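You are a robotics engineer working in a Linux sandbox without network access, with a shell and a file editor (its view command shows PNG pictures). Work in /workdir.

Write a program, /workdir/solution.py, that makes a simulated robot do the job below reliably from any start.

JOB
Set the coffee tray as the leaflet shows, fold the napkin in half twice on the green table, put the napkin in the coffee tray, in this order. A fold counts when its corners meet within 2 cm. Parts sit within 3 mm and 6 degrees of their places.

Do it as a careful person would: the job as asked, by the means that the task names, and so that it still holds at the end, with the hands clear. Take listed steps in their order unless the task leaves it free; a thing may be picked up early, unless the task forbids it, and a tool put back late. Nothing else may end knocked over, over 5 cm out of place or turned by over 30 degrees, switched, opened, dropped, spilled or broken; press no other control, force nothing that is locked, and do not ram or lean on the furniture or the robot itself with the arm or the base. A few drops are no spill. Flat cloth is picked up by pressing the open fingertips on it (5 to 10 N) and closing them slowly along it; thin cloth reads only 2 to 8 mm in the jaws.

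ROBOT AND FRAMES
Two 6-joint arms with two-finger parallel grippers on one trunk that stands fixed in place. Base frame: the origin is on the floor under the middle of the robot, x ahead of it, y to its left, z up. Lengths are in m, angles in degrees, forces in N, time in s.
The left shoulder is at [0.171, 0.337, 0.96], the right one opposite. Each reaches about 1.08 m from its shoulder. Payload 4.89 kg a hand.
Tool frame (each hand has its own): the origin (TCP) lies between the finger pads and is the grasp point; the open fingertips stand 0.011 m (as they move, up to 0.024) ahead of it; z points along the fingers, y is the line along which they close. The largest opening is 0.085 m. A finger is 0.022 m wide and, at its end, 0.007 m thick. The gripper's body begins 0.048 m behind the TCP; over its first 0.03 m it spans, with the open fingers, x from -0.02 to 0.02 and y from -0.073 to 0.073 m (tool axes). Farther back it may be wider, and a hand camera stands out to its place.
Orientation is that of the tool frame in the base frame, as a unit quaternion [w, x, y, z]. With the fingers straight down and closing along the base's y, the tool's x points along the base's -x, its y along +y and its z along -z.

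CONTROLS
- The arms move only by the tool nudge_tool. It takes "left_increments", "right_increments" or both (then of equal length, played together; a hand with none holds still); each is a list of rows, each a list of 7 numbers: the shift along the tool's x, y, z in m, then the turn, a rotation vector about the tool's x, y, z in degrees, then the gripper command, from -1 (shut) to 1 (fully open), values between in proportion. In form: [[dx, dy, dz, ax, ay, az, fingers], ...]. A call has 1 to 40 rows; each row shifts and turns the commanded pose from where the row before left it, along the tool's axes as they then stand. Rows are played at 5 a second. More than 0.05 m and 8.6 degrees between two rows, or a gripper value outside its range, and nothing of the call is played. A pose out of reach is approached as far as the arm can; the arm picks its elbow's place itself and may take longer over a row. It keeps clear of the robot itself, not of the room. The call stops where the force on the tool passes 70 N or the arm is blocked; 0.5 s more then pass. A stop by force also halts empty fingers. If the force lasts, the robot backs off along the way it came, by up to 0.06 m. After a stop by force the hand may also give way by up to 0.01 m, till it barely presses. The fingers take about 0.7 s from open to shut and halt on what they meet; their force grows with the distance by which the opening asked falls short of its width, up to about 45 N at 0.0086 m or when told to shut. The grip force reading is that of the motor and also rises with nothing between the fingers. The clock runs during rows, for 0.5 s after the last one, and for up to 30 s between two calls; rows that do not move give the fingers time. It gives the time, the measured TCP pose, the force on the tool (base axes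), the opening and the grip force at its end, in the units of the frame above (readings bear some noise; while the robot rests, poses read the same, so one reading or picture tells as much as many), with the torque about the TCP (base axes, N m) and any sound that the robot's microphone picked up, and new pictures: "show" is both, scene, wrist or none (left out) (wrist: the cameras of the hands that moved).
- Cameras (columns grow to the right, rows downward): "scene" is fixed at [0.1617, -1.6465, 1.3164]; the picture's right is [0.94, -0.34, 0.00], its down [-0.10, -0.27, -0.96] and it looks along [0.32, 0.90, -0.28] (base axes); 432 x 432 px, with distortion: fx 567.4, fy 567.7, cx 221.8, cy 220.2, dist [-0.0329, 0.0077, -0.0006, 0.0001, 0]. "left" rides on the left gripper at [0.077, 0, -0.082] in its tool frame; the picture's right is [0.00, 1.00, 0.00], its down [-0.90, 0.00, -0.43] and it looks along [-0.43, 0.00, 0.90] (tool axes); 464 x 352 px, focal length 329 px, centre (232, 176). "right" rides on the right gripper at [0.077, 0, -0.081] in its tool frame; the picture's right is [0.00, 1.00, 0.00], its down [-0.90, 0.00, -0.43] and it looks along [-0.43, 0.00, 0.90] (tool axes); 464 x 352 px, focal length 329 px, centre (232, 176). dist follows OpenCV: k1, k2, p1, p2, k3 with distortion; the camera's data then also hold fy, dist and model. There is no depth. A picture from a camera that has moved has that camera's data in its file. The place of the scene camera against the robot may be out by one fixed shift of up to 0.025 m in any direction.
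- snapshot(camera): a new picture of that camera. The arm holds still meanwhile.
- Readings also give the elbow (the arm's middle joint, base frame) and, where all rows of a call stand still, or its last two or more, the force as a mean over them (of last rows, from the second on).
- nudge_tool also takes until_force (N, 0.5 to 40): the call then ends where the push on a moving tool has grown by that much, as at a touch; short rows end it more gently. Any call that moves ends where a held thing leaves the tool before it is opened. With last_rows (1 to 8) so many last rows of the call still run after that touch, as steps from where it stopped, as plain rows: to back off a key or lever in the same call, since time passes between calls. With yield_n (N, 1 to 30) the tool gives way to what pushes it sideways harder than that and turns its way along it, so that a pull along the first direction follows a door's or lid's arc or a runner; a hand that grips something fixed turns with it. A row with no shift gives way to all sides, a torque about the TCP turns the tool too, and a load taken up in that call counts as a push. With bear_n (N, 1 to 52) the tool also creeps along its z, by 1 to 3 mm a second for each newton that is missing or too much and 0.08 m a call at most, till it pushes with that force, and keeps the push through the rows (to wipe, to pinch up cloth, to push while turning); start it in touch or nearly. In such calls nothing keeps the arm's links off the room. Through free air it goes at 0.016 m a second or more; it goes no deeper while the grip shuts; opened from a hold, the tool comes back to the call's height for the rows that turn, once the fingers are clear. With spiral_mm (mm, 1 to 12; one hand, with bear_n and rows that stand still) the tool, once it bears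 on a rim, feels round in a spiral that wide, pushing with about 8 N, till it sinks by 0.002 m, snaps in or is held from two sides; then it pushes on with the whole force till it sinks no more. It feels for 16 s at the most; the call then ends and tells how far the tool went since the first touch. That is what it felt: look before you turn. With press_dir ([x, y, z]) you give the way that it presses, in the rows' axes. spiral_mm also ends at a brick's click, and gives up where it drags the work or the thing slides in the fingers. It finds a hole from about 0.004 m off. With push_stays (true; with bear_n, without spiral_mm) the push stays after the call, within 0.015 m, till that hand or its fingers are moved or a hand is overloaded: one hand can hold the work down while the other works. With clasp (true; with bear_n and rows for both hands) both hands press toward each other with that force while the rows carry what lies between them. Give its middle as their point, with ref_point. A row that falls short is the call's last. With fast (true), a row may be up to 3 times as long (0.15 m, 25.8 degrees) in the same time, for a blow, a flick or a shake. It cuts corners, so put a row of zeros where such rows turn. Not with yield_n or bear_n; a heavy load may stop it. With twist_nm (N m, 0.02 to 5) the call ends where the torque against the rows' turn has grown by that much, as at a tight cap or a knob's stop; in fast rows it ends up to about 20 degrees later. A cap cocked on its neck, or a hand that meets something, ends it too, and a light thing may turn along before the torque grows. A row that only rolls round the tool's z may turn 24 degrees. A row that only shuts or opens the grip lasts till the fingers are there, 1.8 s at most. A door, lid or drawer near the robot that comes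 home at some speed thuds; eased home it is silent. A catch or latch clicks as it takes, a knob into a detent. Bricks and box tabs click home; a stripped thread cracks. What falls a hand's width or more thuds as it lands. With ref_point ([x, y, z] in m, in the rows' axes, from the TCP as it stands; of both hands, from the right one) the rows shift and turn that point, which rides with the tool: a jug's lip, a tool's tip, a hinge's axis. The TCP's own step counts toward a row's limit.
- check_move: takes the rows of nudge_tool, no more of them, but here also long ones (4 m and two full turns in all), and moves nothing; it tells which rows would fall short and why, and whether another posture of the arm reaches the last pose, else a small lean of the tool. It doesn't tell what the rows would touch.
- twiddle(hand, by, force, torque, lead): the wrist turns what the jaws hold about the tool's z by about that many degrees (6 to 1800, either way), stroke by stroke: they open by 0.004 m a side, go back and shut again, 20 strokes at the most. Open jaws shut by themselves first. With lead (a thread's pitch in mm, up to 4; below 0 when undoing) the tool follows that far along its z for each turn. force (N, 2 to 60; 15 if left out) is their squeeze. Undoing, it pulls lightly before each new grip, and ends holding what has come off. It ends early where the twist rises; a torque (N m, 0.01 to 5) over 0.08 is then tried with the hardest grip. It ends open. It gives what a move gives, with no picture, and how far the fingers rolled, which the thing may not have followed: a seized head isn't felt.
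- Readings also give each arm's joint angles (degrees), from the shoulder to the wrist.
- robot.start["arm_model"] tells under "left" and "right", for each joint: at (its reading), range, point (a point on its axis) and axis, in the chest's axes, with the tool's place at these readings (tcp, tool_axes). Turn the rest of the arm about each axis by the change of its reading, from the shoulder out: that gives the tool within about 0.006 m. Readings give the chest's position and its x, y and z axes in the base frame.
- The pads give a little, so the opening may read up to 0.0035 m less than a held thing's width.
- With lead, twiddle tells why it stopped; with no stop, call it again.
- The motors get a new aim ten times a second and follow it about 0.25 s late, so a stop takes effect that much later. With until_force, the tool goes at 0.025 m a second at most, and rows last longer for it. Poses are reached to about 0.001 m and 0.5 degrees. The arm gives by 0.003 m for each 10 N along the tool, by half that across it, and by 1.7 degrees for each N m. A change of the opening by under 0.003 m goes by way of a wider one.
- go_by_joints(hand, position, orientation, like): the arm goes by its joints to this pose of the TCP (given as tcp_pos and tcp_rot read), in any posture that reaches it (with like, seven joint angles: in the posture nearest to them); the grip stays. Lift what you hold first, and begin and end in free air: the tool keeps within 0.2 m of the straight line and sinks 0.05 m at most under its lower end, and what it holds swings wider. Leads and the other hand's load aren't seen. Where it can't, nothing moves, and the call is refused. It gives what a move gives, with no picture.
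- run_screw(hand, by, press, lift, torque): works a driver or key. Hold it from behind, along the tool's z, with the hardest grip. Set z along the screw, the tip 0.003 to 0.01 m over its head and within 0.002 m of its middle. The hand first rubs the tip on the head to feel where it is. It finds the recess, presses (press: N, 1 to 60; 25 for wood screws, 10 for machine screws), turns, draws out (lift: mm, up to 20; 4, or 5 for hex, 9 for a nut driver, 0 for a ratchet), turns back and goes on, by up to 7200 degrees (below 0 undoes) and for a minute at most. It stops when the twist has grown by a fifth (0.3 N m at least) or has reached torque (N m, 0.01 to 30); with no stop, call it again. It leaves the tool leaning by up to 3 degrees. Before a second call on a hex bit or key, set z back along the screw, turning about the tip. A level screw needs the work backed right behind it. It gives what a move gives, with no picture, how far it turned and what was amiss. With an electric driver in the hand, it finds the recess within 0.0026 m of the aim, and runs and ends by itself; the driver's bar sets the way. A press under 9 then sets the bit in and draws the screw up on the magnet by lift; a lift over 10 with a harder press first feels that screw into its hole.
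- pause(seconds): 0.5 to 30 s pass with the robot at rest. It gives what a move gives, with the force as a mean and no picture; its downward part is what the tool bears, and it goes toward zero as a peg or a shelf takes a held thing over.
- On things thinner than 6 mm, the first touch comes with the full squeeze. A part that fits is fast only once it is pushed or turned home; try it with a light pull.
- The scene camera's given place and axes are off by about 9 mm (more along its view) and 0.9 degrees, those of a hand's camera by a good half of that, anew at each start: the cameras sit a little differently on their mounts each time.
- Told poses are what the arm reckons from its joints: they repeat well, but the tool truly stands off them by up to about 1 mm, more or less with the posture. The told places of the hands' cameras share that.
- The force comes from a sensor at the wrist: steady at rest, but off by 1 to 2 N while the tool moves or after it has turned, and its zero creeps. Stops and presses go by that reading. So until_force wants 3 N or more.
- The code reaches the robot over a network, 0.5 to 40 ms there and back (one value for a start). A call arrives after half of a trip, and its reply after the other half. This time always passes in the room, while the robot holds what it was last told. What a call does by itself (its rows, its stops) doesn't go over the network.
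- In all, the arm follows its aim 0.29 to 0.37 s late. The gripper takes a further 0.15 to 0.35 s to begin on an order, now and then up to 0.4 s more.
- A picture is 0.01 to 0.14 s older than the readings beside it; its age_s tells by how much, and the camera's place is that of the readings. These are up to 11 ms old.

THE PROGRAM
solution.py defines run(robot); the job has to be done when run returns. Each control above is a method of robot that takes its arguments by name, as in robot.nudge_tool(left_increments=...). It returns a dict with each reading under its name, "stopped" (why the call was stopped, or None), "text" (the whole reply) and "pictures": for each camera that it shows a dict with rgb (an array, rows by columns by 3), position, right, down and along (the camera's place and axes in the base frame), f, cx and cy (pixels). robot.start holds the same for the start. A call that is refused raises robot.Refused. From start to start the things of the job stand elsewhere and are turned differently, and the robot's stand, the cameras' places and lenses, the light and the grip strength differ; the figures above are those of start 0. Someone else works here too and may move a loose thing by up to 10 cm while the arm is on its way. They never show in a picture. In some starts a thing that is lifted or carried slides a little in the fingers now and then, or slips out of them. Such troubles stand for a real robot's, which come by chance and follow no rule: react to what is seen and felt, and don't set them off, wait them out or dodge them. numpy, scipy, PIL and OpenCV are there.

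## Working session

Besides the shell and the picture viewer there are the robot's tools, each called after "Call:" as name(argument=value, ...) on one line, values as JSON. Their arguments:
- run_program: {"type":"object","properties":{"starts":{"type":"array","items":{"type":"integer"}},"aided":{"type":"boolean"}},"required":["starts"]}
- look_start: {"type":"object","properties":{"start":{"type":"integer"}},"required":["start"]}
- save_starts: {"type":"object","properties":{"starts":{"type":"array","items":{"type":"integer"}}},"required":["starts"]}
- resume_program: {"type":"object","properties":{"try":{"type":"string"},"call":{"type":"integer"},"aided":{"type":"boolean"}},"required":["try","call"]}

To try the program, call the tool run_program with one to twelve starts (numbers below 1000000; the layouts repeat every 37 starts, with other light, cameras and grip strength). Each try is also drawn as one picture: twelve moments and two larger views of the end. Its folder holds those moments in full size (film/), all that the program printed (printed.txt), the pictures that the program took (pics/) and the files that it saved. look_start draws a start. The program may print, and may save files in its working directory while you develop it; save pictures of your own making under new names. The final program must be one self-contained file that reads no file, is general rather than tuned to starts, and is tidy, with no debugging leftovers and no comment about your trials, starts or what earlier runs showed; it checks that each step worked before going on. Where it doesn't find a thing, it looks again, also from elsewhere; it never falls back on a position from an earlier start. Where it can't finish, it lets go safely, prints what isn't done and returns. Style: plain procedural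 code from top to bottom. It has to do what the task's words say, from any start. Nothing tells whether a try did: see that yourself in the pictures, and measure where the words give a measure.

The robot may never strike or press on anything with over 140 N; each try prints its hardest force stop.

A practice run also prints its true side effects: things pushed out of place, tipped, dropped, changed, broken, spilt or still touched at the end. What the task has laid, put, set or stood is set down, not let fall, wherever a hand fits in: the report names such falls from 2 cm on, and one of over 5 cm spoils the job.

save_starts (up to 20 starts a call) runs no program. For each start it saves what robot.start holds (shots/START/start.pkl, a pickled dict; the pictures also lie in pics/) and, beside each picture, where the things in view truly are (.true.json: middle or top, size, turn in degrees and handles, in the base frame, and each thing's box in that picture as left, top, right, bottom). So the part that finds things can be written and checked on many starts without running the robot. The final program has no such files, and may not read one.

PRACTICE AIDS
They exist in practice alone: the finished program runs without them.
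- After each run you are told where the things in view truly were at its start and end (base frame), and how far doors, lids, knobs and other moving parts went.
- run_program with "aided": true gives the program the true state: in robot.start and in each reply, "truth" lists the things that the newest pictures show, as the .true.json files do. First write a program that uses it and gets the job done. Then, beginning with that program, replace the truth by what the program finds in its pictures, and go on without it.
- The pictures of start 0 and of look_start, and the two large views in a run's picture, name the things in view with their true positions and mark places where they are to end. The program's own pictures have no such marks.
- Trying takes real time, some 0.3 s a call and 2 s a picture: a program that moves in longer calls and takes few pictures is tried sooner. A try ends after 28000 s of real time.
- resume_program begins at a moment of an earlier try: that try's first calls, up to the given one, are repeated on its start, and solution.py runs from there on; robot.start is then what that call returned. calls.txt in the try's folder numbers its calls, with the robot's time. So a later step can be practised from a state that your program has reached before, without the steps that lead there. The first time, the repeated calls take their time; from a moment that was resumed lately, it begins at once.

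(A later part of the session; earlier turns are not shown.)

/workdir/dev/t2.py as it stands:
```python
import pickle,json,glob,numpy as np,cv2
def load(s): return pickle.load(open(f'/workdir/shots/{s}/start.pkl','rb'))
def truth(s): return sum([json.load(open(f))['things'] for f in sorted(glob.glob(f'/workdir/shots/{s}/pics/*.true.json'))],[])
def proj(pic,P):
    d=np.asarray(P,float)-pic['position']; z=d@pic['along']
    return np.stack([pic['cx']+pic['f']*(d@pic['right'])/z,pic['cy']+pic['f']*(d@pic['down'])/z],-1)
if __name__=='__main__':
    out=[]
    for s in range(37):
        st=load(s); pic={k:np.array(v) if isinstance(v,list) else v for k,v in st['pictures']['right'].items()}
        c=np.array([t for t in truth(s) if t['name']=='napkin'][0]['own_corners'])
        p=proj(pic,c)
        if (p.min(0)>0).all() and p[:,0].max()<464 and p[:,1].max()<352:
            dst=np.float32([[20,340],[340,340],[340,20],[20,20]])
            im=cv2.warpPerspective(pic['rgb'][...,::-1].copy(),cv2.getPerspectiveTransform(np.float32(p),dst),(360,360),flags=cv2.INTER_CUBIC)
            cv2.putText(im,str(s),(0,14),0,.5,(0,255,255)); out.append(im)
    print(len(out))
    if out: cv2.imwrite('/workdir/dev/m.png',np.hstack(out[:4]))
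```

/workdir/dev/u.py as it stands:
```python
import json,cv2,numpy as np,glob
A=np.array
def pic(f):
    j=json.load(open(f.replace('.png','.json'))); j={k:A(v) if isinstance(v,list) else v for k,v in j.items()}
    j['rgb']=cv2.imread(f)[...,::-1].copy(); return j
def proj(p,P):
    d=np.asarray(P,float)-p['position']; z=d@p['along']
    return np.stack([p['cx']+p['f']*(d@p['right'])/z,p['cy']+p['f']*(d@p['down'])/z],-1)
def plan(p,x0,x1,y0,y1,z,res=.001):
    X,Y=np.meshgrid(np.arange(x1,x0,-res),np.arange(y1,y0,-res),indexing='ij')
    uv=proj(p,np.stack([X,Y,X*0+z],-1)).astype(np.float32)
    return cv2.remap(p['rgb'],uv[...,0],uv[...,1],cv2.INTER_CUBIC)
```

```bash
cd /workdir && cat src/b_vision.py
```

```text
# ------------------------------------------------------------------ vision

def make_view(hand, picture):
    """A picture with its camera, its colours relative to the table's green and the fingers masked out."""
    rgb = picture["rgb"].astype(np.float32)
    logs = np.log(cv2.GaussianBlur(rgb, (0, 0), 0.6) + 4)
    tint = np.dstack([logs[..., 0] - logs[..., 1], logs[..., 2] - logs[..., 1], logs[..., 1]])
    few = tint[::4, ::4].reshape(-1, 3)
    few = few[(few[:, 0] < -0.08) & (few[:, 0] > -0.45) & (few[:, 1] < -0.02) & (few[:, 2] > 3.8)]
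    if len(few) > 300 or hand not in state["green"]:
        state["green"][hand] = np.median(few, 0) if len(few) else np.array([-0.18, -0.15, 4.85])
    view = dict(hand=hand, rgb=rgb, tint=(tint - state["green"][hand]).astype(np.float32), f=picture["f"],
                centre=np.array([picture["cx"], picture["cy"]]), told_eye=np.array(picture["position"]),
                told_axes=np.column_stack([picture["right"], picture["down"], picture["along"]]))
    view = mounted(view, state["mount"][hand])
    position, rotation = pose(hand)
    width = opening(hand)
    hidden = np.zeros(rgb.shape[:2], np.uint8)
    for side in (1, -1):
        finger = [(x * half, side * y, z) for x in (1, -1) for half, y, z in (
            (0.011, width / 2 - 0.001, tip_lead(width)), (0.011, width / 2 + 0.009, tip_lead(width)),
            (0.014, width / 2 + 0.022, tip_lead(width) - 0.04), (0.02, 0.07, -0.05), (0.011, width / 2 - 0.001, -0.04))]
        outline = cv2.convexHull(to_pixels(view, position + finger @ rotation.T).astype(np.int32))
        cv2.fillConvexPoly(hidden, outline, 1)
    view["free"] = 1 - cv2.dilate(hidden, np.ones((7, 7), np.uint8)).astype(np.float32)
    return view


def look(hand):
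    reply = state["robot"].snapshot(camera=hand)
    dbg_picture(hand, reply)  #DBG
    return make_view(hand, reply["pictures"][hand])


def mounted(view, mount):
    """The view with its camera shifted and turned on its mount."""
    return dict(view, eye=view["told_eye"] + view["told_axes"] @ mount[:3],
                axes=view["told_axes"] @ Rotation.from_rotvec(mount[3:]).as_matrix())


def to_pixels(view, points):
    local = (np.asarray(points, float) - view["eye"]) @ view["axes"]
    return local[..., :2] / np.maximum(local[..., 2:], 0.01) * view["f"] + view["centre"]


def to_plane(view, pixels, z):
    flat = (np.asarray(pixels, float) - view["centre"]) / view["f"]
    rays = np.concatenate([flat, np.ones_like(flat[..., :1])], -1) @ view["axes"].T
    return view["eye"] + rays * (z - view["eye"][2]) / np.minimum(rays[..., 2:], -0.01)


def sample(view, image, points):
    """The image's values at a two-dimensional array of points in the room; zero outside the picture."""
    pixels = to_pixels(view, points).astype(np.float32)
    return cv2.remap(image, pixels[..., 0], pixels[..., 1], cv2.INTER_LINEAR)


def grid(centre, half, z, cell):
    steps = np.arange(-half, half + cell / 2, cell)
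    x, y = np.meshgrid(centre[0] + steps, centre[1] + steps, indexing="ij")
    return np.dstack([x, y, np.full_like(x, z)])


def ramp(values, low, high):
    return np.clip((values - low) / (high - low), 0, 1)


def colour(view, name):
    """How much each pixel has of a colour, from 0 to 1."""
    red, blue, light = np.moveaxis(view["tint"], 2, 0)
    if name == "green":
        share = ramp(red, 0.16, 0.06) * ramp(abs(blue), 0.2, 0.1)
    elif name == "white":
        share = ramp(red, 0.06, 0.16) * ramp(red, 0.42, 0.32) * ramp(abs(blue - 0.12), 0.2, 0.12) * ramp(light, -2.0, -1.6)
    elif name == "clay":
        share = ramp(red + 0.4 * blue, 0.40, 0.56) * ramp(blue, 0.06, -0.02)
    elif name == "blue":
        share = ramp(blue - 0.3 * red, 0.16, 0.32)
    elif name == "wood":
        share = ramp(red, 0.2, 0.35) * ramp(blue, -0.03, -0.13)
    else:
        share = ramp(red, 0.72, 0.88) * ramp(blue, -0.08, 0.0)
    return (share * view["free"]).astype(np.float32)


def edge_shifts(view, image, points, normals, reach):
    """How far along each normal the image falls most steeply, by how much, and whether that is in view.

    In an image of several channels any change counts as a fall.
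    """
    steps = np.linspace(-reach, reach, 25)
    across = points[:, None] + normals[:, None] * steps[:, None]
    fall = -np.diff(sample(view, image, across), axis=1)
    fall = norm(fall, 2) if fall.ndim == 3 else np.maximum(fall, 0)
    fall = cv2.GaussianBlur(fall, (7, 1), 1.2)
    peak = np.maximum(fall - 0.7 * fall.max(1, keepdims=True), 0)
    peak *= abs(np.arange(24) - fall.argmax(1)[:, None]) <= 4
    shifts = peak @ (steps[1:] + steps[:-1]) / 2 / (peak.sum(1) + 1e-9)
    return shifts, fall.max(1), sample(view, view["free"], across).min(1) > 0.9


def robust_fit(rows, values, weights, scale):
    """Least squares that lets go of values which disagree by much more than `scale`."""
    trust = weights
    for widen in (6, 3, 1.5, 1, 1):
        fit = np.linalg.solve(rows.T @ (rows * trust[:, None]) + 0.05 * np.eye(rows.shape[1]), rows.T @ (values * trust))
        trust = weights / (1 + ((values - rows @ fit) / (scale * widen)) ** 2) ** 2
    return fit


def calibrate(views, centre):
    """Find how the camera sits on its mount: the napkin's pattern must agree between the views."""
    plan = grid(centre, 0.15, CLOTH_Z, 0.001)
    mount = np.zeros(6)
    for reach in (14, 6, 3):
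        placed = [mounted(view, mount) for view in views]
        flats = [sample(view, view["tint"][..., 0] * view["free"], plan) for view in placed]
        pairs = []
        for i in range(len(views)):
            for j in range(min(i, 1) if reach > 10 else i):
                here, there = [], []
                for row in range(35, 270, 25):
                    for column in range(35, 270, 25):
                        patch = flats[i][row - 20:row + 21, column - 20:column + 21]
                        if patch.std() < 0.1 or patch.min() < 0.08:
                            continue
                        window = flats[j][row - 20 - reach:row + 21 + reach, column - 20 - reach:column + 21 + reach]
                        match = cv2.matchTemplate(window, patch, cv2.TM_CCOEFF_NORMED)
                        a, b = np.unravel_index(match.argmax(), match.shape)
                        if match[a, b] < 0.93 or min(a, b) == 0 or max(a, b) == 2 * reach:
                            continue
                        shift = [k - reach + 0.5 * (m[0] - m[2]) / (m[0] - 2 * m[1] + m[2])
                                 for k, m in ((a, match[a - 1:a + 2, b]), (b, match[a, b - 1:b + 2]))]
                        here.append(plan[row, column])
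                        there.append(plan[row, column] + at_height(shift, 0) * 0.001)
                if here:
                    pairs.append((i, j, to_pixels(placed[i], here), to_pixels(placed[j], there)))

        def misfit(trial):
            tried = [mounted(view, trial) for view in views]
            gaps = [(to_plane(tried[i], a, CLOTH_Z) - to_plane(tried[j], b, CLOTH_Z))[:, :2].ravel() * 1000
                    for i, j, a, b in pairs]
            return np.concatenate(gaps + [trial * [100, 100, 100, 50, 50, 50]])

        result = least_squares(misfit, mount, loss="cauchy", f_scale=1.5 if reach > 10 else 0.5, x_scale=0.001)
        mount = result.x
    dbg("calibrated", len(result.fun), np.median(abs(result.fun)), mount[:3] * 1000, np.degrees(mount[3:]))  #DBG
    return mount if len(result.fun) > 150 and np.median(abs(result.fun)) < 0.5 else None


def part_outline(view, kind, foot):
    """Points on a part's outline as the view sees it, with their normals; its glossy lower wall is left out."""
    heights, radii = np.array(PARTS[kind]["outline"]).T
    levels = np.unique(np.concatenate([heights, np.linspace(heights[0], heights[-1], 16)]))
    radii = np.interp(levels, heights, radii)
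    points = foot + radii[:, None, None] * RING + levels[:, None, None] * EZ
    rays = points - view["eye"]
    along = (foot[2] + levels - view["eye"][2])[:, None, None] / rays[..., 2]
    crossing = view["eye"][:2] - foot[:2] + rays[..., :2] * along[..., None]
    keep = (norm(crossing, 3) - radii[:, None, None]).min(0) > -0.00015
    if kind != "lid":
        keep &= (levels > 0.02)[:, None]
    return points[keep], np.broadcast_to(RING, points.shape)[keep]


def with_gloss(view, share, size):
    """A colour's share, grown by `size` pixels over the highlights beside it."""
    disc = cv2.getStructuringElement(cv2.MORPH_ELLIPSE, (2 * int(size) + 1,) * 2)
    return np.maximum(share, cv2.dilate(share, disc) * (1 - colour(view, "green")))


def fit_part(view, kind, foot):
    """Draw a part's outline onto the picture; give its foot and the share of the outline that fits."""
    pixel = norm(foot - view["eye"]) / view["f"]
    share = colour(view, PARTS[kind]["colour"])
    body = with_gloss(view, share, 0.004 / pixel + 1.5)
    passes = [(body, 0.014), (body, 0.009), (body, 0.006), (body, 0.004)]
    for image, reach in passes + [(view["rgb"], 0.002)] * (2 if pixel < 0.0008 else 0):
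        points, normals = part_outline(view, kind, foot)
        shifts, fall, seen = edge_shifts(view, image, points, normals, reach)
        weights = seen * ramp(fall, 0.01, 0.05)
        foot = foot + at_height(robust_fit(normals[:, :2], shifts, weights, max(reach / 5, pixel)), 0)
    points, normals = part_outline(view, kind, foot)
    margin = normals * (0.001 + 2 * pixel)
    fits = (sample(view, body, (points - margin)[None]) > 0.4) & (sample(view, share, (points + margin)[None]) < 0.4)
    top = (points[:, 2] > points[:, 2].max() - 0.001) | (kind == "lid")
    return foot, min(fits.mean(), fits[0, top].mean()) * ramp(top.sum(), 0, 15)


def is_hollow(view, top):
    """Whether a round clay top at this place is dark inside, as the open pot is and the lid is not."""
    inside = top + np.array([0.011, 0.014, 0.017])[:, None, None] * RING
    return np.percentile(sample(view, view["tint"][..., 2], inside), 25) < -0.75


def find_parts(view):
    """The parts that stand upright on the table in a view, best first, as (fit, kind, foot)."""
    found = []
    for name in ("clay", "blue", "white"):
        mask = (with_gloss(view, colour(view, name), 1 if name == "white" else 5) > 0.5).astype(np.uint8)
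        depth = cv2.distanceTransform(mask, cv2.DIST_L2, 5)
        for _ in range(14):
            _, radius, _, pixel = cv2.minMaxLoc(depth)
            if radius < 6:
                break
            cv2.circle(depth, pixel, int(radius * 1.6), 0, -1)
            for kind in (kind for kind in PARTS if PARTS[kind]["colour"] == name):
                point = to_plane(view, pixel, TABLE_Z + (0.008 if kind == "lid" else 0.035))
                if 0.011 < radius * ((point - view["eye"]) @ view["axes"][:, 2]) / view["f"] < 0.034:
                    foot, fit = fit_part(view, kind, at_height(point, TABLE_Z))
                    top = foot + EZ * (0.008 if kind == "lid" else 0.045)
                    if fit > 0.6 and (name != "clay" or is_hollow(view, top) == (kind == "sugar pot")):
                        found.append((fit, kind, foot))
    return distinct(found)


def distinct(found):
    kept = []
    for fit, kind, foot in sorted(found, key=lambda entry: -entry[0]):
        if all(norm((foot - other)[:2]) > 0.04 for _, _, other in kept):
            kept.append((fit, kind, foot))
    return kept


def mosaic(views, name, plan):
    """The share of a colour at each point of a plan, over the views that see the point, and how many do."""
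    seen = sum(sample(view, view["free"], plan) for view in views)
    return sum(sample(view, colour(view, name), plan) for view in views) / np.maximum(seen, 0.5), seen


def largest_patch(mask):
    count, labels, sizes, _ = cv2.connectedComponentsWithStats(mask.astype(np.uint8))
    return labels == 1 + sizes[1:, cv2.CC_STAT_AREA].argmax() if count > 1 else labels > 0


def box_around(points):
    """Middle, turn (within 45 degrees of straight) and sides of the smallest box round some points."""
    middle, sides, angle = cv2.minAreaRect(points[:, :2].astype(np.float32))
    quarters = round(angle / 90)
    return np.array(middle), angle - 90 * quarters, np.roll(sides, quarters)


def find_tray(views):
    """The tray's place and turn, or None."""
    plan = grid([0.9, -0.25], 0.5, TRAY_TOP_Z, 0.004)
    wood = cv2.morphologyEx(mosaic(views, "wood", plan)[0], cv2.MORPH_OPEN, np.ones((3, 3), np.uint8))
    points = plan[largest_patch(wood > 0.5)]
    if len(points) < 1500:
        return None
    middle, yaw, sides = box_around(points)
    return np.array([*middle, yaw]) if abs(sides - 2 * TRAY_HALF).max() < 0.03 else None


def fit_tray(views, tray, first_reach=0.008):
    """Draw the tray's rim and pockets onto the pictures; give its pose and the share of the rim that fits."""
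    along = np.linspace(-0.92, 0.92, 40)[:, None]
    sides = [(normal * TRAY_HALF + along * normal[::-1] * TRAY_HALF, np.tile(normal, (40, 1)))
             for normal in np.array([[1.0, 0], [-1, 0], [0, 1], [0, -1]])]
    ring = RING[::2, :2]
    pockets = [(place + POCKET_RADIUS * ring, ring) for _, place, z in LEAFLET if z == TRAY_FLOOR_Z]
    places, outward = (np.pad(np.concatenate(part), ((0, 0), (0, 1))) for part in zip(*sides, *pockets))
    on_rim = np.arange(len(places)) < 160
    for reach in (first_reach, first_reach / 2, 0.004, 0.003):
        rows, values, weights, counted = [], [], [], []
        for view in views:
            arms, normals = places @ turn(EZ, tray[2]).T, outward @ turn(EZ, tray[2]).T
            points = arms + at_height(tray, TRAY_TOP_Z)
            points[on_rim & (((view["eye"] - points) * normals).sum(1) > 0), 2] = TABLE_Z
            shifts, fall, seen = edge_shifts(view, view["rgb"], points, normals, reach)
            if reach > 0.004:
                shifts, fall, seen = edge_shifts(view, colour(view, "wood"), points, normals, reach)
                fall = fall * 30 * on_rim
            rows.append(np.column_stack([normals[:, :2], np.cross(arms, normals)[:, 2] / 0.14]))
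            values.append(shifts)
            weights.append(seen * ramp(fall, 0.6, 2.0))
            counted.append(seen & on_rim)
        rows, values, weights, counted = (np.concatenate(part) for part in (rows, values, weights, counted))
        step = robust_fit(rows, values, weights, max(reach / 5, 0.0006))
        tray = tray + step * [1, 1, np.degrees(1 / 0.14)]
    good = counted & (weights > 0.5) & (abs(values - rows @ step) < 0.0015)
    return tray, good.sum() / max(counted.sum(), 60)


def find_table_edge(views, near_y):
    """Where the green table begins in x, about this y, or None."""
    xs = np.arange(0.4, 0.95, 0.002)
    plan = np.dstack(np.broadcast_arrays(xs[None], near_y + np.linspace(-0.2, 0.2, 41)[:, None], TABLE_Z))
    green, seen = mosaic(views, "green", plan)
    rises = (green[:, 6:] > 0.8) & (green[:, :-6] < 0.2) & (seen[:, :-6] > 0.5) & (np.cumsum(green, 1)[:, :-6] < 2)
    if rises.any(1).sum() < 8:
        return None
    points = plan[:, 0].copy()
    points[:, 0] = np.median(xs[rises.argmax(1)][rises.any(1)]) + 0.004
    fits = [edge_shifts(view, view["rgb"], points, np.tile(EX, (41, 1)), 0.008) for view in views]
    return points[0, 0] + np.median(np.concatenate([shifts[seen] for shifts, _, seen in fits]))
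```

```bash
cd /workdir && cat src/c_survey.py src/d_parts.py src/z_main.py
```

```text
# ------------------------------------------------------------------ survey

def look_at(hand, target, distance, yaw=0.0, tilt=-10.0):
    """Look at a point from this distance, leaning the hand further out where the arm needs it."""
    for lean in np.arange(tilt, 40, 5.0):
        rotation = downward(yaw, lean)
        position = target - rotation @ (distance * CAMERA_ALONG + CAMERA_PLACE)
        position[2] = max(position[2], TRAVEL_Z)
        if stretch(hand, position, rotation) < REACH - 0.01:
            break
    while stretch(hand, position, rotation) > REACH - 0.01:
        position = position - 0.01 * direction(from_shoulder(hand, position))
    move({hand: way_to(hand, position, rotation, OPEN)}, step=0.048, swing=8.4, hold=1)
    return look(hand)


def cloth_mask(views, plan):
    """Where a plan shows the checked cloth, and where it is seen at all."""
    cell = plan[1, 0, 0] - plan[0, 0, 0]
    red, seen = mosaic(views, "red", plan)
    bare = mosaic(views, "green", plan)[0] + mosaic(views, "wood", plan)[0]
    near = cv2.dilate((red > 0.5).astype(np.uint8), np.ones((2 * int(0.021 / cell) + 1,) * 2, np.uint8))
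    mask = (near > 0) & (bare < 0.5) & (seen > 0.5)
    return largest_patch(cv2.morphologyEx(mask.astype(np.uint8), cv2.MORPH_OPEN, np.ones((3, 3), np.uint8))), seen > 0.5


def napkin_box(views):
    """Middle, turn and sides of the napkin, or None."""
    plan = grid([0.85, 0.0], 0.5, CLOTH_Z, 0.003)
    points = plan[cloth_mask(views, plan)[0]]
    return box_around(points) if len(points) > 1000 else None


def survey_table():
    """Find the tray, the napkin and the table's edge, and calibrate both cameras over the napkin."""
    park("left")
    views = []
    for count, (x, y) in enumerate([(0.8, -0.3), (0.8, 0.0), (0.95, -0.15), (0.8, -0.55), (0.8, 0.2), (0.65, -0.15)]):
        views.append(look_at("right", np.array([x, y, TABLE_Z]), 0.5, tilt=-5))
        tray, box = find_tray(views), napkin_box(views)
        if count and tray is not None and box is not None and min(box[2]) > NAPKIN - 0.02:
            break
    else:
        raise RuntimeError("the tray and the spread napkin were not both found")
    middle = at_height(box[0], CLOTH_Z)
    for hand in ("right", "left"):
        park(OTHER[hand])
        seen = []
        for shift in (0.0, 0.04, -0.04):
            for yaw, tilt, distance, aside in ((0, -10, 0.36, 0), (-60, -10, 0.3, 0), (0, -20, 0.24, 0.05),
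                                               (60, -10, 0.3, 0), (90, -10, 0.3, 0), (0, 0, 0.3, -0.1)):
                target = middle + [shift - 0.05, SIDE[hand] * (0.02 - aside), 0]
                seen.append(look_at(hand, target, distance, SIDE[hand] * yaw, tilt))
            mount = calibrate(seen[-6:], middle)
            if mount is not None:
                break
        else:
            raise RuntimeError(f"the {hand} camera could not be calibrated")
        state["mount"][hand] = mount
    views = [mounted(view, state["mount"][view["hand"]]) for view in views + seen]
    state["tray"] = fit_tray(views[:2], tray, 0.02)[0]
    state["napkin"] = napkin_box(views)
    state["edge"] = find_table_edge(views, middle[1])
    dbg("survey", state["tray"], state["napkin"], state["edge"])  #DBG
    if state["edge"] is None:
        raise RuntimeError("the table's edge was not found")


def survey_parts():
    """Look over the table until all parts that are not yet in the tray are found."""
    wanted = [kind for kind, _, _ in LEAFLET[len(state["placed"]):]]
    left_of_napkin = state["napkin"][0][1] + NAPKIN / 2
    found = []
    spots = [("left", 0.2, 0.12, 0), ("left", 0.2, 0.36, 0), ("left", 0.36, 0.25, 0), ("left", 0.12, 0.25, 30),
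             ("left", 0.2, -0.1, -30), ("left", 0.25, 0.55, 0), ("right", 0.2, -0.2, 0), ("right", 0.2, -0.45, 0)]
    for count, (hand, ahead, aside, yaw) in enumerate(spots):
        park(OTHER[hand])
        view = look_at(hand, np.array([state["edge"] + ahead, left_of_napkin + aside, TABLE_Z]), 0.42, yaw, -5)
        for fit, kind, foot in find_parts(view):
            slant = norm((foot - view["eye"])[:2]) / (view["eye"][2] - TABLE_Z)
            if fit > 0.75 and foot[0] > state["edge"] and not is_placed(foot):
                found.append((fit - 0.2 * slant, kind, foot))
        parts = []
        for _, kind, foot in distinct(found):
            if sum(part["kind"] == kind for part in parts) < wanted.count(kind):
                parts.append(dict(kind=kind, foot=foot))
        if count and len(parts) == len(wanted):
            break
    state["loose"] = parts
    dbg_parts(parts)  #DBG


def is_placed(foot):
    return any(norm((foot - in_tray(place, z))[:2]) < 0.03 for _, place, z in state["placed"])


# ------------------------------------------------------------ the coffee set

def obstacles(but=None):
    """Rows of x, y and top height for the parts that stand about."""
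    feet = [(part["kind"], part["foot"]) for part in state["loose"] if part is not but]
    feet += [(kind, in_tray(place, z)) for kind, place, z in state["placed"]]
    return np.array([foot + EZ * PARTS[kind]["outline"][-1][0] for kind, foot in feet] + [[9, 9, 0]])


def hand_points(width):
    """Points on the outside of the fingers, the gripper's body and its camera, in the tool frame."""
    points = [(x, side * (width / 2 + 0.007 + 0.024 * depth ** 0.7), tip_lead(width) * (1 - depth) - 0.048 * depth)
              for x in (-0.012, 0, 0.012) for side in (1, -1) for depth in np.linspace(0, 1, 6)]
    points += [(x, y, -0.05) for x in (-0.02, 0.02) for y in np.linspace(-0.07, 0.07, 7)]
    points += [(x, y, -0.08) for x in (-0.04, 0.04) for y in (-0.04, 0, 0.04)]
    points += [(x, y, z) for x, z in ((0.05, -0.075), (0.075, -0.065), (0.1, -0.06), (0.112, -0.09))
               for y in (-0.025, 0, 0.025)]
    return np.array(points)


def clearance(position, rotation, width, tops):
    points = (position + hand_points(width) @ rotation.T)[:, None]
    beside = norm(points[..., :2] - tops[:, :2], 2) - PART_RADIUS
    above = points[..., 2] - tops[:, 2]
    return np.where(above > 0, np.hypot(np.maximum(beside, 0), above), beside).min()


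def hold_position(kind, foot, rotation):
    """Where the TCP is when the hand holds a part that stands on this foot."""
    part = PARTS[kind]
    lean = np.hypot(*rotation[:2, 2])
    return foot + EZ * (part["hold"] + 0.008 * lean) - rotation[:, 2] * (tip_lead(part["width"]) - part["past"])


def plan_hold(hand, kind, foot, tilts, tops, play_room=0.024):
    """The best way to have the hand round a part, as (merit, yaw, tilt), or None."""
    outward = from_shoulder(hand, foot)
    plans = []
    for tilt in tilts:
        for swing in range(-90, 91, 10):
            rotation = downward(outward + swing, tilt)
            position = hold_position(kind, foot, rotation)
            if stretch(hand, position, rotation) < REACH:
                room = clearance(position, rotation, PARTS[kind]["width"] + play_room, tops)
                if room > 0.003:
                    plans.append((min(room, 0.018) - 0.0003 * tilt - 0.00004 * abs(swing), outward + swing, tilt))
    return max(plans, default=None)


def plan_pick(hand, part):
    tilts = (0, 7, 14, 21) if hand == "right" else (0, 7, 14, 21, 28, 35, 42)
    return plan_hold(hand, part["kind"], part["foot"], tilts, obstacles(part))


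def pick(hand, part):
    """Take a part off the table; give the hand's tilt, or None where it is not held."""
    kind, width = part["kind"], PARTS[part["kind"]]["width"]
    park(OTHER[hand])
    for _ in range(4):
        plan = plan_pick(hand, part)
        if plan is None:
            return None
        rotation = downward(*plan[1:])
        above = hold_position(kind, part["foot"], rotation) + EZ * 0.09
        move({hand: way_to(hand, above, rotation, OPEN)}, hold=1)
        view = look(hand)
        foot, fit = fit_part(view, kind, part["foot"])
        if fit < 0.6 or norm(foot - part["foot"]) > 0.015:
            dbg("not there", kind, fit, foot, part["foot"])  #DBG
            state["loose"] = []
            return None
        shift, part["foot"] = norm(foot - part["foot"]), foot
        if shift < 0.005:
            break
    dbg_found(hand, part, fit, plan)  #DBG
    position = hold_position(kind, part["foot"], rotation)
    move({hand: [(position + EZ * 0.07, None, width + 0.024)]}, step=0.02)
    if not try_move({hand: [(position, None, None)]}, step=0.01, hold=1, until_force=8):
        move({hand: [(None, None, width - 0.012)]}, rows=5)
        move({hand: [(None, None, 0)]}, rows=2)
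        dbg_held(hand, "gripped")  #DBG
        if abs(opening(hand) + 0.0015 - width) < 0.004:
            return plan[2]
    let_go(hand, width)
    state["loose"] = []
    return None


def let_go(hand, width):
    move({hand: [(None, None, width + 0.014)]}, rows=3, hold=2)
    move({hand: [(pose(hand)[0] + EZ * 0.045, None, None)]}, step=0.012)
    move({hand: [(at_height(pose(hand)[0], max(TRAVEL_Z, pose(hand)[0][2])), None, OPEN)]})


def set_down(hand, kind, foot, rotation):
    """Lower the held part until it stands on the table, and let go."""
    position = hold_position(kind, foot, rotation)
    try_move({hand: [(position - EZ * 0.004, None, None)]}, step=0.005, until_force=4)
    dbg_held(hand, "set down")  #DBG
    let_go(hand, PARTS[kind]["width"])


def carry(hand, part, foot, rotation):
    """Bring the held part over a place, no higher than what stands along the way asks.

    Tell whether it arrived as it was taken. A part that has slid in the fingers is put back.
    """
    kind, start, taken, tops = part["kind"], part["foot"], pose(hand)[1], obstacles(part)
    way = (foot - start)[:2]
    along = np.clip((tops[:, :2] - start[:2]) @ way / max(way @ way, 1e-9), 0, 1)
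    near = norm(start[:2] + along[:, None] * way - tops[:, :2], 1) < 0.085
    height = max([TRAY_TOP_Z, foot[2], *tops[near, 2]]) + 0.035
    over_start = hold_position(kind, at_height(start, height), taken)
    over_end = hold_position(kind, at_height(foot, height), rotation)
    for goal, aim, step in ((over_start, taken, 0.015), (over_end, rotation, 0.03)):
        stopped = try_move({hand: [(goal, aim, None)]}, step=step, swing=6, hold=1)
        slid = dbg_held(hand, "carried")  #DBG
        if opening(hand) < PARTS[kind]["width"] - 0.008:
            dbg("RES LOST", kind, stopped)  #DBG
            state["loose"] = []
            let_go(hand, PARTS[kind]["width"])
            return False
        if stopped or slid:
            dbg("RES SLID", kind, stopped)  #DBG
            try_move({hand: [(over_start, taken, None)]}, step=0.03, swing=6)
            set_down(hand, kind, start, taken)
            return False
    return True


def relay_spot(part, tilt):
    """A bare spot beside the napkin where the left hand can set a part down and the right hand can take it."""
    middle, yaw, sides = state["napkin"]
    tops = obstacles(part)
    spots = []
    for x in state["edge"] + np.arange(0.04, 0.3, 0.015):
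        for y in middle[1] + np.arange(0.16, 0.42, 0.015):
            foot = np.array([x, y, TABLE_Z])
            off_napkin = (abs((foot - at_height(middle, 0)) @ turn(EZ, yaw))[:2] - sides / 2).max()
            if off_napkin > 0.036 and norm(tops[:, :2] - foot[:2], 1).min() > 0.066:
                spots.append((norm(foot[:2] - [0.06, -0.42]), x, y))
    plans = []
    for _, x, y in sorted(spots)[:40]:
        foot = np.array([x, y, TABLE_Z])
        take = plan_hold("right", part["kind"], foot, (0, 7, 14, 21), tops)
        give = take and plan_hold("left", part["kind"], foot, (tilt,), tops, 0.014)
        if give:
            plans.append((take[0] + min(give[0] + 0.0003 * tilt, 0.012), x, y, give[1]))
            if plans[-1][0] > 0.027:
                break
    return max(plans, default=None)


def hand_over(part):
    """Move a part that the right hand cannot reach to where it can."""
    plan = plan_pick("left", part)
    if plan is None or relay_spot(part, plan[2]) is None:
        raise RuntimeError(f"the {part['kind']} cannot be reached")
    tilt = pick("left", part)
    if tilt is None:
        return
    _, x, y, yaw = relay_spot(part, tilt)
    foot, rotation = np.array([x, y, TABLE_Z]), downward(yaw, tilt)
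    if carry("left", part, foot, rotation):
        set_down("left", part["kind"], foot, rotation)
        part["foot"] = foot


def seat(part, place, z):
    """Take a part with the right hand and set it into its place; tell whether it sits there."""
    kind = part["kind"]
    tilt = pick("right", part)
    if tilt is None:
        return False
    foot = in_tray(place, z)
    tops = obstacles(part)
    plan = plan_hold("right", kind, foot, (tilt,), tops[norm(tops[:, :2] - foot[:2], 1) > 0.02], 0.014)
    rotation = downward(plan[1], tilt)
    depth = 0.006 if kind == "lid" else TRAY_TOP_Z - TRAY_FLOOR_Z
    if not carry("right", part, foot, rotation):
        return False
    position = hold_position(kind, foot, rotation)
    try_move({"right": [(position - EZ * 0.004, None, None)]}, step=0.005, until_force=4)
    short = pose("right")[0][2] - position[2]
    dbg("RES insert", kind, round(short * 1000, 1), state["reply"]["right_ft_force"])  #DBG
    if 0.002 < short < depth - 0.002:
        try_move({"right": [(position - EZ * 0.005, None, None)]}, step=0.002, until_force=12)
        short = pose("right")[0][2] - position[2]
        dbg("RES push", kind, round(short * 1000, 1), state["reply"]["right_ft_force"])  #DBG
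    if short > 0.003:
        try_move({"right": [(None, None, None)]}, rows=5, bear_n=8, spiral_mm=4, press_dir=(-rotation[2]).tolist())
        short = pose("right")[0][2] - position[2]
        dbg("RES spiral", kind, round(short * 1000, 1), state["reply"]["stopped"])  #DBG
    dbg_held("right", "seated", foot)  #DBG
    let_go("right", PARTS[kind]["width"])
    state["loose"] = [other for other in state["loose"] if other is not part]
    view = look_at("right", in_tray((0, 0.02), TRAY_TOP_Z), 0.36)
    tray, fit = fit_tray([view], state["tray"])
    dbg("tray", tray, fit)  #DBG
    dbg_seated(view, kind, foot)  #DBG
    if fit > 0.6:
        state["tray"] = tray
    return short < depth / 2


def set_tray():
    for kind, place, z in LEAFLET:
        for _ in range(10):
            if not any(part["kind"] == kind for part in state["loose"]):
                survey_parts()
            parts = [part for part in state["loose"] if part["kind"] == kind]
            if not parts:
                raise RuntimeError(f"no {kind} was found standing on the table")
            part = min(parts, key=lambda part: norm(part["foot"][:2] - [0.06, -0.42]))
            if plan_pick("right", part) is None:
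                hand_over(part)
            elif seat(part, place, z):
                state["placed"].append((kind, place, z))
                break
        else:
            raise RuntimeError(f"the {kind} could not be set in its place")


def run(robot):
    state.update(robot=robot, pose={}, green={}, loose=[], placed=[], grip={hand: OPEN for hand in SIDE},
                 mount={hand: np.zeros(6) for hand in SIDE})
    take_reply(robot.start, {})
    dbg_begin(robot)  #DBG
    try:
        survey_table()
        set_tray()
    except (RuntimeError, robot.Refused) as trouble:
        print("Not done:", trouble)
        dbg("RES ERR", trouble)  #DBG
```

```bash
cd /workdir && cat dev/dbg.py dev/build.py dev/off.py dev/pv.py
```

```text
# ---- development aids
import pickle as _pk, time as _time
np.set_printoptions(precision=4,suppress=True,linewidth=220)
_LOG=open('log.txt','w'); D={'n':0,'truth':[],'views':{}}
_KIND={'coffee beaker':'beaker','sugar pot':'sugar pot','sugar pot lid':'lid','milk carafe':'carafe'}
def dbg(*a): print(*a,file=_LOG,flush=True)
def dbg_begin(robot): D['truth']=robot.start.get('truth',[]); D['aided']='truth' in robot.start; _remember()
def _remember():
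    for t in D['truth']:
        if t['name']=='napkin': D['nap']=np.array(t['own_corners']); D['top']=t['top_z']; D['nap_n']=D['n']
        if t['name']=='coffee tray' and 'centre' in t: D['tray']=t
def dbg_call(asked,options):
    D['n']+=1; r=state['reply']
    for h in asked: dbg('  #%d %.1f'%(D['n'],r['time']),h,asked[h][0],'->',r[h+'_tcp_pos'],r[h+'_ft_force'],r[h+'_gripper_width'],r[h+'_grasp_force'],options or '')
    if r['stopped']: dbg('  stopped',r['stopped'][:110])
def dbg_picture(hand,reply):
    D['n']+=1; D['truth']=reply.get('truth',[]); _remember()
    D['views'][D['n']]=dict(hand=hand,pose=pose(hand),width=opening(hand),mount=state['mount'][hand].copy(),truth=D['truth'],
        state={k:_pk.loads(_pk.dumps(state[k])) for k in ('tray','edge','napkin','loose','placed') if k in state})
    _pk.dump(D['views'],open('views.pkl','wb')); dbg('  #%d picture'%D['n'],hand)
def _near(p,kind=None):
    c=[t for t in D['truth'] if t['name'] in _KIND and kind in(None,_KIND[t['name']])]
    return min(c,key=lambda t:norm(np.array(t['centre'])-p)) if c else None
def _mm(v): return np.round(np.asarray(v)*1000,1).tolist()
def dbg_parts(parts):
    dbg('RES parts',[(p['kind'],p['foot'][:2].round(3).tolist()) for p in parts])
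def dbg_found(hand,part,fit,plan):
    t=_near(part['foot'],part['kind']); D['kind']=part['kind']
    dbg('RES found',hand,part['kind'],part['foot'][:2],'fit %.2f'%fit,'plan',np.round(plan,3),'err',t and _mm((part['foot']-t['centre'])[:2]))
def dbg_held(hand,tag,goal=None):
    if not D['aided']: return
    look(hand); p,R=pose(hand); t=_near(p,D['kind'])
    dbg('RES   ',tag,'#%d'%D['n'],'w',opening(hand),t and (_mm(R.T@(t['centre']-p)),t['tilt']),'' if goal is None or not t else _mm((t['centre']-goal)[:2]))
    if not t: return True
    rel=R.T@(t['centre']-p)
    if tag=='gripped': D['rel']=rel
    return norm(rel-D['rel'])>.004 or t['tilt']>3
def dbg_seated(view,kind,foot):
    t=_near(foot,kind); dbg('RES end',kind,t and (t['centre'],t['tilt'],t['foot_top_z']),D.get('tray',{}).get('centre'),D.get('tray',{}).get('yaw'))
import sys,glob,re
# build.py [dbg] [extra files]: writes solution.py
dbg='dbg' in sys.argv[1:]
src=''.join(open(f).read() for f in sorted(glob.glob('/workdir/src/*.py')))
if dbg:
    src+=open('/workdir/dev/dbg.py').read()
    for f in sys.argv[2:]: src+='\n'+open(f).read()
else: src=''.join(l for l in src.splitlines(True) if '#DBG' not in l)
open('/workdir/solution.py','w').write(src); compile(src,'solution.py','exec'); print(len(src.splitlines()),'lines')
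# offline use of the sources
import sys,glob,json,pickle; sys.path.insert(0,'/workdir/dev')
exec(''.join(open(f).read() for f in sorted(glob.glob('/workdir/src/*.py'))))
from u import pic
from t2 import truth,load
A=np.array
np.set_printoptions(precision=4,suppress=True,linewidth=200)
VERB=[False]
def dbg(*a):
    if VERB[0]: print(*a)
def dbg_call(*a): pass
def dbg_picture(*a): pass
def reset(): state.clear(); state.update(green={},mount={h:np.zeros(6) for h in SIDE},pose={},reply={},grip={})
reset()
CAX=A([[0,1,0],[-.9037,0,-.4282],[-.4282,0,.9037]]).T
def vw(f,w=.085):
    p=pic(f); h='left' if 'left' in f.split('/')[-1] else 'right'
    R=np.column_stack([p['right'],p['down'],p['along']])@CAX.T
    state['pose'][h]=p['position']-R@A([.0775,0,-.0815]),R; state['reply'][h+'_gripper_width']=w
    return make_view(h,p)
KIND={'coffee beaker':'beaker','sugar pot':'sugar pot','sugar pot lid':'lid','milk carafe':'carafe'}
def draw(v,P,im,c=(0,255,255),k=1):
    for q in to_pixels(v,P).reshape(-1,2): cv2.circle(im,tuple(((q+.5)*k*8-4).astype(int).tolist()),4,c,-1,cv2.LINE_AA,3)
def runviews(run):
    V=pickle.load(open(run+'/views.pkl','rb')); fs=[f for f in sorted(glob.glob(run+'/pics/*.png'),key=lambda f:int(f.split('/')[-1].split('_')[0])) if '/000_' not in f]
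    assert len(fs)==len(V),(len(fs),len(V))
    for (n,d),f in zip(V.items(),fs): d['file']=f
    return V
def rv(d,mount=None):
    h=d['hand']; state['pose'][h]=d['pose']; state['reply'][h+'_gripper_width']=d['width']; state['mount'][h]=d['mount'] if mount is None else mount; state.update(d['state'])
    return make_view(h,pic(d['file']))
def sheet(ims,cols,sc=1,out='/workdir/dev/m.png'):
    ims=[cv2.resize(i,None,fx=sc,fy=sc,interpolation=cv2.INTER_AREA if sc<1 else cv2.INTER_CUBIC) for i in ims]
    while len(ims)%cols: ims.append(ims[0]*0)
    cv2.imwrite(out,np.vstack([np.hstack(ims[i:i+cols]) for i in range(0,len(ims),cols)]))
def bgr(v,t=None):
    im=np.uint8(v['rgb'][...,::-1]).copy()
    if t is not None: cv2.putText(im,str(t),(3,18),0,.65,(0,255,255),2)
    return im
exec(open('/workdir/dev/off.py').read())
# pv.py cols scale run:n,n,n-n ...
ims=[]
for a in sys.argv[3:]:
    run,ns=a.split(':'); V=runviews('runs/'+run.replace('_','_start'))
    for n in ns.split(','):
        lo,hi=map(int,(n.split('-')*2)[:2])
        ims+=[bgr(rv(V[k]),'%s #%d'%(run[4:],k)) for k in V if lo<=k<=hi]
sheet(ims,int(sys.argv[1]),float(sys.argv[2]))
```

```bash
cd /workdir && cat dev/lib3.py
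```

```text
import numpy as np, cv2, pickle
from scipy.spatial.transform import Rotation as Rot
np.set_printoptions(precision=4,suppress=True,linewidth=200)
DOWN=np.array([[-1.,0,0],[0,1,0],[0,0,-1]])
S={'grip':{'left':.085,'right':.085}}
A=np.array
EX,EY,EZ=np.eye(3)
LOG=open('log.txt','w')
def log(*a): print(*a,file=LOG,flush=True)
def pose(h):
    r=S['last']; q=r[h+'_tcp_rot']
    return np.array(r[h+'_tcp_pos']), Rot.from_quat([q[1],q[2],q[3],q[0]]).as_matrix()
def Rz(t): return Rot.from_euler('z',t,degrees=True).as_matrix()
def ori(yaw=0,tilt=0): return Rz(yaw)@Rot.from_euler('y',-tilt,degrees=True).as_matrix()@DOWN
def gcmd(w): return float(np.clip(2*w/.085-1,-1,1))
def width(h): return S['last'][h+'_gripper_width']
def play(paths,**kw):
    rows={}
    for h,path in paths.items():
        p,R=pose(h); out=[]
        for p1,R1,w in path:
            out.append([*(R.T@(p1-p)).tolist(),*np.degrees(Rot.from_matrix(R.T@R1).as_rotvec()).tolist(),gcmd(w)])
            p,R=p1,R1
        rows[h]=out; S['grip'][h]=w
    n=len(out)
    for i in range(0,n,40):
        S['last']=r=S['robot'].nudge_tool(**{h+'_increments':v[i:i+40] for h,v in rows.items()},**kw); S['n']+=1
        if r['stopped']: log('stopped',r['stopped'][:70]); break
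    for h in paths:
        e=np.linalg.norm(paths[h][-1][0]-r[h+'_tcp_pos'])
        log('  #%d %.1f'%(S['n'],r['time']),h,np.round(paths[h][-1][0],4),'->',r[h+'_tcp_pos'],r[h+'_ft_force'],r[h+'_gripper_width'],r[h+'_grasp_force'],'SHORT' if e>.015 else '')
        if e>.03 and not r['stopped'] and 'bear_n' not in kw: raise RuntimeError('short')
    return r
def go(goals,step=.04,turn=7.5,n=1,hold=0,**kw):
    full={}
    for h,(p1,R1,w) in goals.items():
        p,R=pose(h); w0=S['grip'][h]
        p1=p if p1 is None else A(p1,float); R1=R if R1 is None else R1; w=w0 if w is None else w
        rv=Rot.from_matrix(R.T@R1).as_rotvec()
        n=max(n,int(np.ceil(max(np.linalg.norm(p1-p)/step,np.degrees(np.linalg.norm(rv))/turn))))
        full[h]=p,R,w0,p1,rv,w
    return play({h:[(p+(p1-p)*t,R@Rot.from_rotvec(rv*t).as_matrix(),w0+(w-w0)*t) for t in [*(np.arange(1,n+1)/n)]+[1]*hold] for h,(p,R,w0,p1,rv,w) in full.items()},**kw)
def snap(c):
    r=S['robot'].snapshot(camera=c); S['n']+=1
    for t in r.get('truth',[]):
        if t['name']=='napkin': log('   napkin',c,t['own_corners'],t['top_z'],t['lies_open']); S['nap']=A(t['own_corners']); S['top']=t['top_z']
    return r['pictures'][c]
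def begin(robot):
    S['robot']=robot; S['last']=robot.start; S['n']=0
    for h in('left','right'): S['grip'][h]=robot.start[h+'_gripper_width']
    for t in robot.start.get('truth',[]):
        if t['name']=='napkin': S['nap']=A(t['own_corners'])
        if t['name']=='coffee tray' and 'centre' in t: S['tray']=A(t['centre'])
def tip(w): return float(np.interp(w,[0,.02,.04,.06,.085],[.024,.024,.0222,.0187,.011]))
IDS={(0.5523, -0.246): 0, (0.6572, -0.385): 1, (0.6265, -0.2343): 2, (0.6815, -0.3575): 3, (0.6448, -0.2356): 4, (0.6336, -0.2666): 5, (0.542, -0.1447): 6, (0.6158, -0.2359): 7, (0.5828, -0.1663): 8, (0.5876, -0.194): 9, (0.6609, -0.2656): 10, (0.6454, -0.1944): 11, (0.6752, -0.2921): 12, (0.645, -0.2354): 13, (0.5842, -0.2042): 14, (0.5387, -0.1545): 15, (0.588, -0.332): 16, (0.5441, -0.133): 17, (0.5315, -0.1784): 18, (0.5646, -0.2626): 19, (0.5353, -0.1655): 20, (0.5381, -0.1537): 21, (0.6937, -0.31): 22, (0.63, -0.2148): 23, (0.5972, -0.2542): 24, (0.6322, -0.3187): 25, (0.6168, -0.294): 26, (0.537, -0.1611): 27, (0.531, -0.1809): 28, (0.5317, -0.1767): 29, (0.5322, -0.1769): 30, (0.5543, -0.0863): 31, (0.6037, -0.2195): 32, (0.652, -0.1646): 33, (0.6828, -0.2748): 34, (0.6146, -0.1618): 35, (0.6028, -0.176): 36}
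def start_id(robot):
    p=A(robot.start['right_tcp_pos'][:2]); return IDS[min(IDS,key=lambda k:np.linalg.norm(A(k)-p))]
def tool(P,R,w):
    s=np.sign(R[2,0]) if abs(R[2,0])>.05 else 0
    return A(P,float)-R[:,2]*tip(w)+s*.011*R[:,0]
def stretch(h,p,R):
    sg=1 if h=='left' else -1
    W=A(p)-.242*R[:,2]-[.06,.42*sg,.96]
    r=np.hypot(W[0],W[1]); a=np.arctan2(W[1],W[0])+sg*np.arcsin(.134/r)
    out=A([np.cos(a),np.sin(a),0]); side=A([-np.sin(a),np.cos(a),0])
    a5=np.cross(R[:,2],side); a5/=np.linalg.norm(a5)
    q=W-.1*a5
    return np.hypot(q@out,q[2])
def lean(d,t): return Rot.from_rotvec(np.cross([0,0,1],d)*np.radians(t)).as_matrix()
def settle(hs,n=1): return go({h:(None,None,None) for h in hs},n=n)
def frame(a,b):
    v=(a-b)*[1,1,0]; v/=np.linalg.norm(v); u=A([v[1],-v[0],0]); return u,v,np.degrees(np.arctan2(u[1],u[0]))

def see():
    for c in ('scene','right','left'):
        S['seen']=False; r=S['robot'].snapshot(camera=c); S['n']+=1
        for t in r.get('truth',[]):
            if t['name']=='napkin': S['nap']=A(t['own_corners']); S['top']=t['top_z']; return S['nap']
    log('RES unseen'); return S['nap']
def report(tag,a,b,order):
    c=see()[order]; D=np.linalg.norm(c[:,None]-c[None],axis=2); c=(c-c.mean(0))*1000
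    log('RES %-7s %3d'%(tag,round(D.max()*1000)),'a',(c@a).round().astype(int).tolist(),'b',(c@b).round().astype(int).tolist(),S['top'])
def pinch(spec,f=6,dw=.005,z0=.745,zup=.80):
    go({h:(tool([*P[:2],zup],R,w),R,w) for h,(P,R,w) in spec.items()},hold=1)
    go({h:(tool([*P[:2],z0],R,w),R,w) for h,(P,R,w) in spec.items()},step=.02,hold=1)
    go({h:(None,None,None) for h in spec},n=5,bear_n=f)
    for k in range(4):
        ws={h:min(v[2],width(h)) for h,v in spec.items()}
        n=max(1,int(max(ws.values())/dw+.3))
        r=play({h:[(*pose(h),ws[h]*max(0,1-(i+1)/n)) for i in range(n+1)] for h in spec},bear_n=f)
        if not r['stopped']: break
    go({h:(pose(h)[0]+EZ*(.0003*f+.0007),None,0) for h in spec},hold=3)
    go({h:(pose(h)[0]+EZ*.012,None,0) for h in spec},step=.003,hold=1)
    log('RES width',[width(h) for h in spec])
def lay(ends,Rs,d,H,tilts,prof):
    # prof: list of (distance before the end, height fraction); tilt grows with the descent
    def at(h,s,f):
        R=lean(d,tilts[h]*(1-f))@Rs[h]; P=A(ends[h],float)-d*s; P[2]=ends[h][2]+(H-ends[h][2])*f
        return tool(P,R,0),R,0
    go({h:at(h,*prof[0]) for h in ends},step=.02,turn=5,hold=4)
    pts=[]
    for (s0,f0),(s1,f1) in zip(prof,prof[1:]):
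        n=int(np.ceil(np.hypot(s1-s0,(f1-f0)*.13)/.012))
        pts+=[(s0+(s1-s0)*t,f0+(f1-f0)*t) for t in np.arange(1,n+1)/n]
    play({h:[at(h,*p) for p in pts+pts[-1:]] for h in ends})
ARC=[(.19,1),(.12,.75),(.02,0),(0,0)]
LINE=[(.17,1),(0,0)]
def release(hs,d):
    go({h:(None,None,.025) for h in hs},n=1)
    go({h:(pose(h)[0]+d*.025+EZ*.05,None,None) for h in hs},step=.02)
    go({h:(pose(h)[0]+EZ*.1,None,None) for h in hs})
def fold1(X,Y,sg,tilt,prof,w=.06,ins=.015,skew=0):
    NL,NR,FR,FL=S['nap']
    u,v,yaw=frame(NL+FL,NR+FR)
    spec={'left':((NL+FL)/2-v*ins+u*skew,ori(yaw+90),w),'right':((NR+FR)/2+v*ins-u*skew,ori(yaw-90),w)}
    pinch(spec)
    go({h:(tool([*spec[h][0][:2],.88],spec[h][1],0),None,0) for h in spec},step=.02,hold=1)
    half=np.linalg.norm(spec['left'][0]-spec['right'][0])/2
    lay({'left':A([X,Y+half,.752]),'right':A([X,Y-half,.752])},{'left':ori(90),'right':ori(-90)},sg*EX,.88,{'left':tilt,'right':tilt},prof)
    release(spec,sg*EX)
    go({'right':([.6,Y-.25,.95],ori(),.085),'left':([.6,Y+.25,.95],ori(),.085)})
    c=see(); log('RES fold1',((c[3]-c[0])*1000).round(),((c[2]-c[1])*1000).round(),S['top'])
def fold2(E,op,sg,tilts,prof,ins=(.025,.13),offs=(0,-.007),w=.06,nt=29):
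    # op: +1 open edge far, -1 open edge near; sg: lay direction along y; the open end is the left hand's
    c=S['nap']; a,b=(c[0]+c[3])/2,(c[1]+c[2])/2; u,v,yaw=frame(a,b); M=(a+b)/2
    near,far=('right','left') if op>0 else ('left','right')
    spec={'left':(M-op*u*ins[0]+v*offs[0],ori(yaw,nt*(op<0)),w),'right':(M-op*u*ins[1]+v*offs[1],ori(yaw,nt*(op>0)),w)}
    go({near:(tool(spec[near][0]+[-.05,0,.15],spec[near][1],w),spec[near][1],w)})
    go({far:(tool(spec[far][0]+[0,0,.15],spec[far][1],w),spec[far][1],w)})
    pinch(spec)
    go({h:(tool([*spec[h][0][:2],.88],spec[h][1],0),None,0) for h in spec},step=.02,hold=2)
    lo,hi=([0,1],[3,2]) if op>0 else ([3,2],[0,1])
    k=0 if sg>0 else 1
    order=[lo[k],hi[k],hi[1-k],lo[1-k]]
    report('hang',-EZ,op*u,order)
    ends={h:A([*(spec[h][0]+v*(E-M[1]))[:2],.753]) for h in spec}
    lay(ends,{h:spec[h][1] for h in spec},sg*v,.88,dict(zip(('left','right'),tilts)),prof)
    go({h:(None,None,.025) for h in spec},n=1)
    go({h:(pose(h)[0]+v*sg*.015+EZ*.05,None,None) for h in spec},step=.02)
    go({h:(pose(h)[0]+EZ*.1,spec[h][1],None) for h in spec})
    go({'left':([.55,M[1]+.35,.97],ori(),.085),'right':([.7,M[1]-.1,.93],ori(),.085)})
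    go({'right':([M[0]-op*.07-.09,E-sg*.075,.88],ori(),.085)})
    report('fold2',-sg*v,op*u,order); snap('right')
    return -sg*v,op*u,order
def slide(h,P0,y0,P1,y1,zt=.745,f=3,w=.08):
    go({h:(tool([*P0[:2],.80],ori(y0),w),ori(y0),w)},hold=1)
    go({h:(tool([*P0[:2],zt+.004],ori(y0),w),None,w)},step=.02,hold=1)
    go({h:(None,None,None)},n=5,bear_n=f)
    go({h:([*P1[:2],pose(h)[0][2]],ori(y1),None)},step=.01,turn=5,hold=2,bear_n=f)
    go({h:(pose(h)[0]+EZ*.06,None,None)},step=.02)
def flat(yaw,t): return ori(yaw,t)@Rz(90)
def run(robot):
    begin(robot)
    try: main(robot)
    except Exception as e:
        import traceback; log('RES ERR',repr(e),traceback.format_exc().splitlines()[-5:])
def poly(h,pts,R,step=.012,hold=0,w=0):
    # fingertip path through pts
    p,Q=pose(h); p=p+Q[:,2]*.024; out=[]
    for q in pts:
        q=A(q,float); n=max(1,int(np.ceil(np.linalg.norm(q-p)/step)))
        out+=[(p+(q-p)*(i+1)/n-R[:,2]*.024,R,w) for i in range(n)]; p=q
    return play({h:out+out[-1:]*hold})
def clamp(h,P,R):
    p=A(P)-R[:,2]*.024
    go({h:(p+[-.06,0,.1],R,.085)}); go({h:(p+[-.06,0,0],R,.085)},step=.025); go({h:(p,R,.085)},step=.015,hold=1)
    go({h:(None,None,0)},n=8,hold=3); log('RES clamp',width(h))
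def unclamp(h,out=.05,wo=.018,flat=0):
    p,R=pose(h); n=R[:,1]*np.sign(R[2,1]); w0=width(h)
    play({h:[(p+n*(w-w0)/2,R,w) for w in (.009,.013,wo,wo)]})
    d=-R[:,2]*[1,1,1-flat]; d/=np.linalg.norm(d)
    go({h:(pose(h)[0]+d*out,None,None)},step=.008)
    go({h:(pose(h)[0]+EZ*.1,None,None)})
def slide(h,P0,y0,P1,y1,zt=.745,f=3,w=.08):
    go({h:(tool([*P0[:2],.79],ori(y0),w),ori(y0),w)},hold=1)
    go({h:(tool([*P0[:2],zt+.004],ori(y0),w),None,w)},step=.02,hold=1)
    go({h:(None,None,None)},n=5,bear_n=f)
    go({h:([*P1[:2],pose(h)[0][2]],ori(y1),None)},step=.01,turn=5,hold=2)
    go({h:(pose(h)[0]+EZ*.06,None,None)},step=.02)
SG={'left':1,'right':-1}
def Ry(t): return Rot.from_euler('y',t,degrees=True).as_matrix()
def Rx(t): return Rot.from_euler('x',t,degrees=True).as_matrix()
def jaw(h,pitch,splay=16): return Ry(pitch)@Rx(-SG[h]*splay)@ori(-90*SG[h])
def both(pts,ys,w=0,step=.012,hold=0,turn=5):
    # pts: (x,z,pitch) of the fingertips; ys: hand -> (y, dx)
    paths={h:[] for h in ys}; a=S.get('xzp',pts[0]); first='xzp' not in S
    for b in pts:
        a,b=A(a,float),A(b,float); n=max(1,int(np.ceil(max(np.linalg.norm((b-a)[:2])/step,abs(b[2]-a[2])/turn))))
        for t in np.arange(1,n+1)/n:
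            x,z,p=a+(b-a)*t
            for h in ys: R=jaw(h,p); paths[h].append((A([x+ys[h][1],ys[h][0],z])-R[:,2]*.024,R,w))
        a=b
    S['xzp']=a
    if first: return go({h:v[-1] for h,v in paths.items()},hold=hold)
    return play({h:v+v[-1:]*hold for h,v in paths.items()})
```

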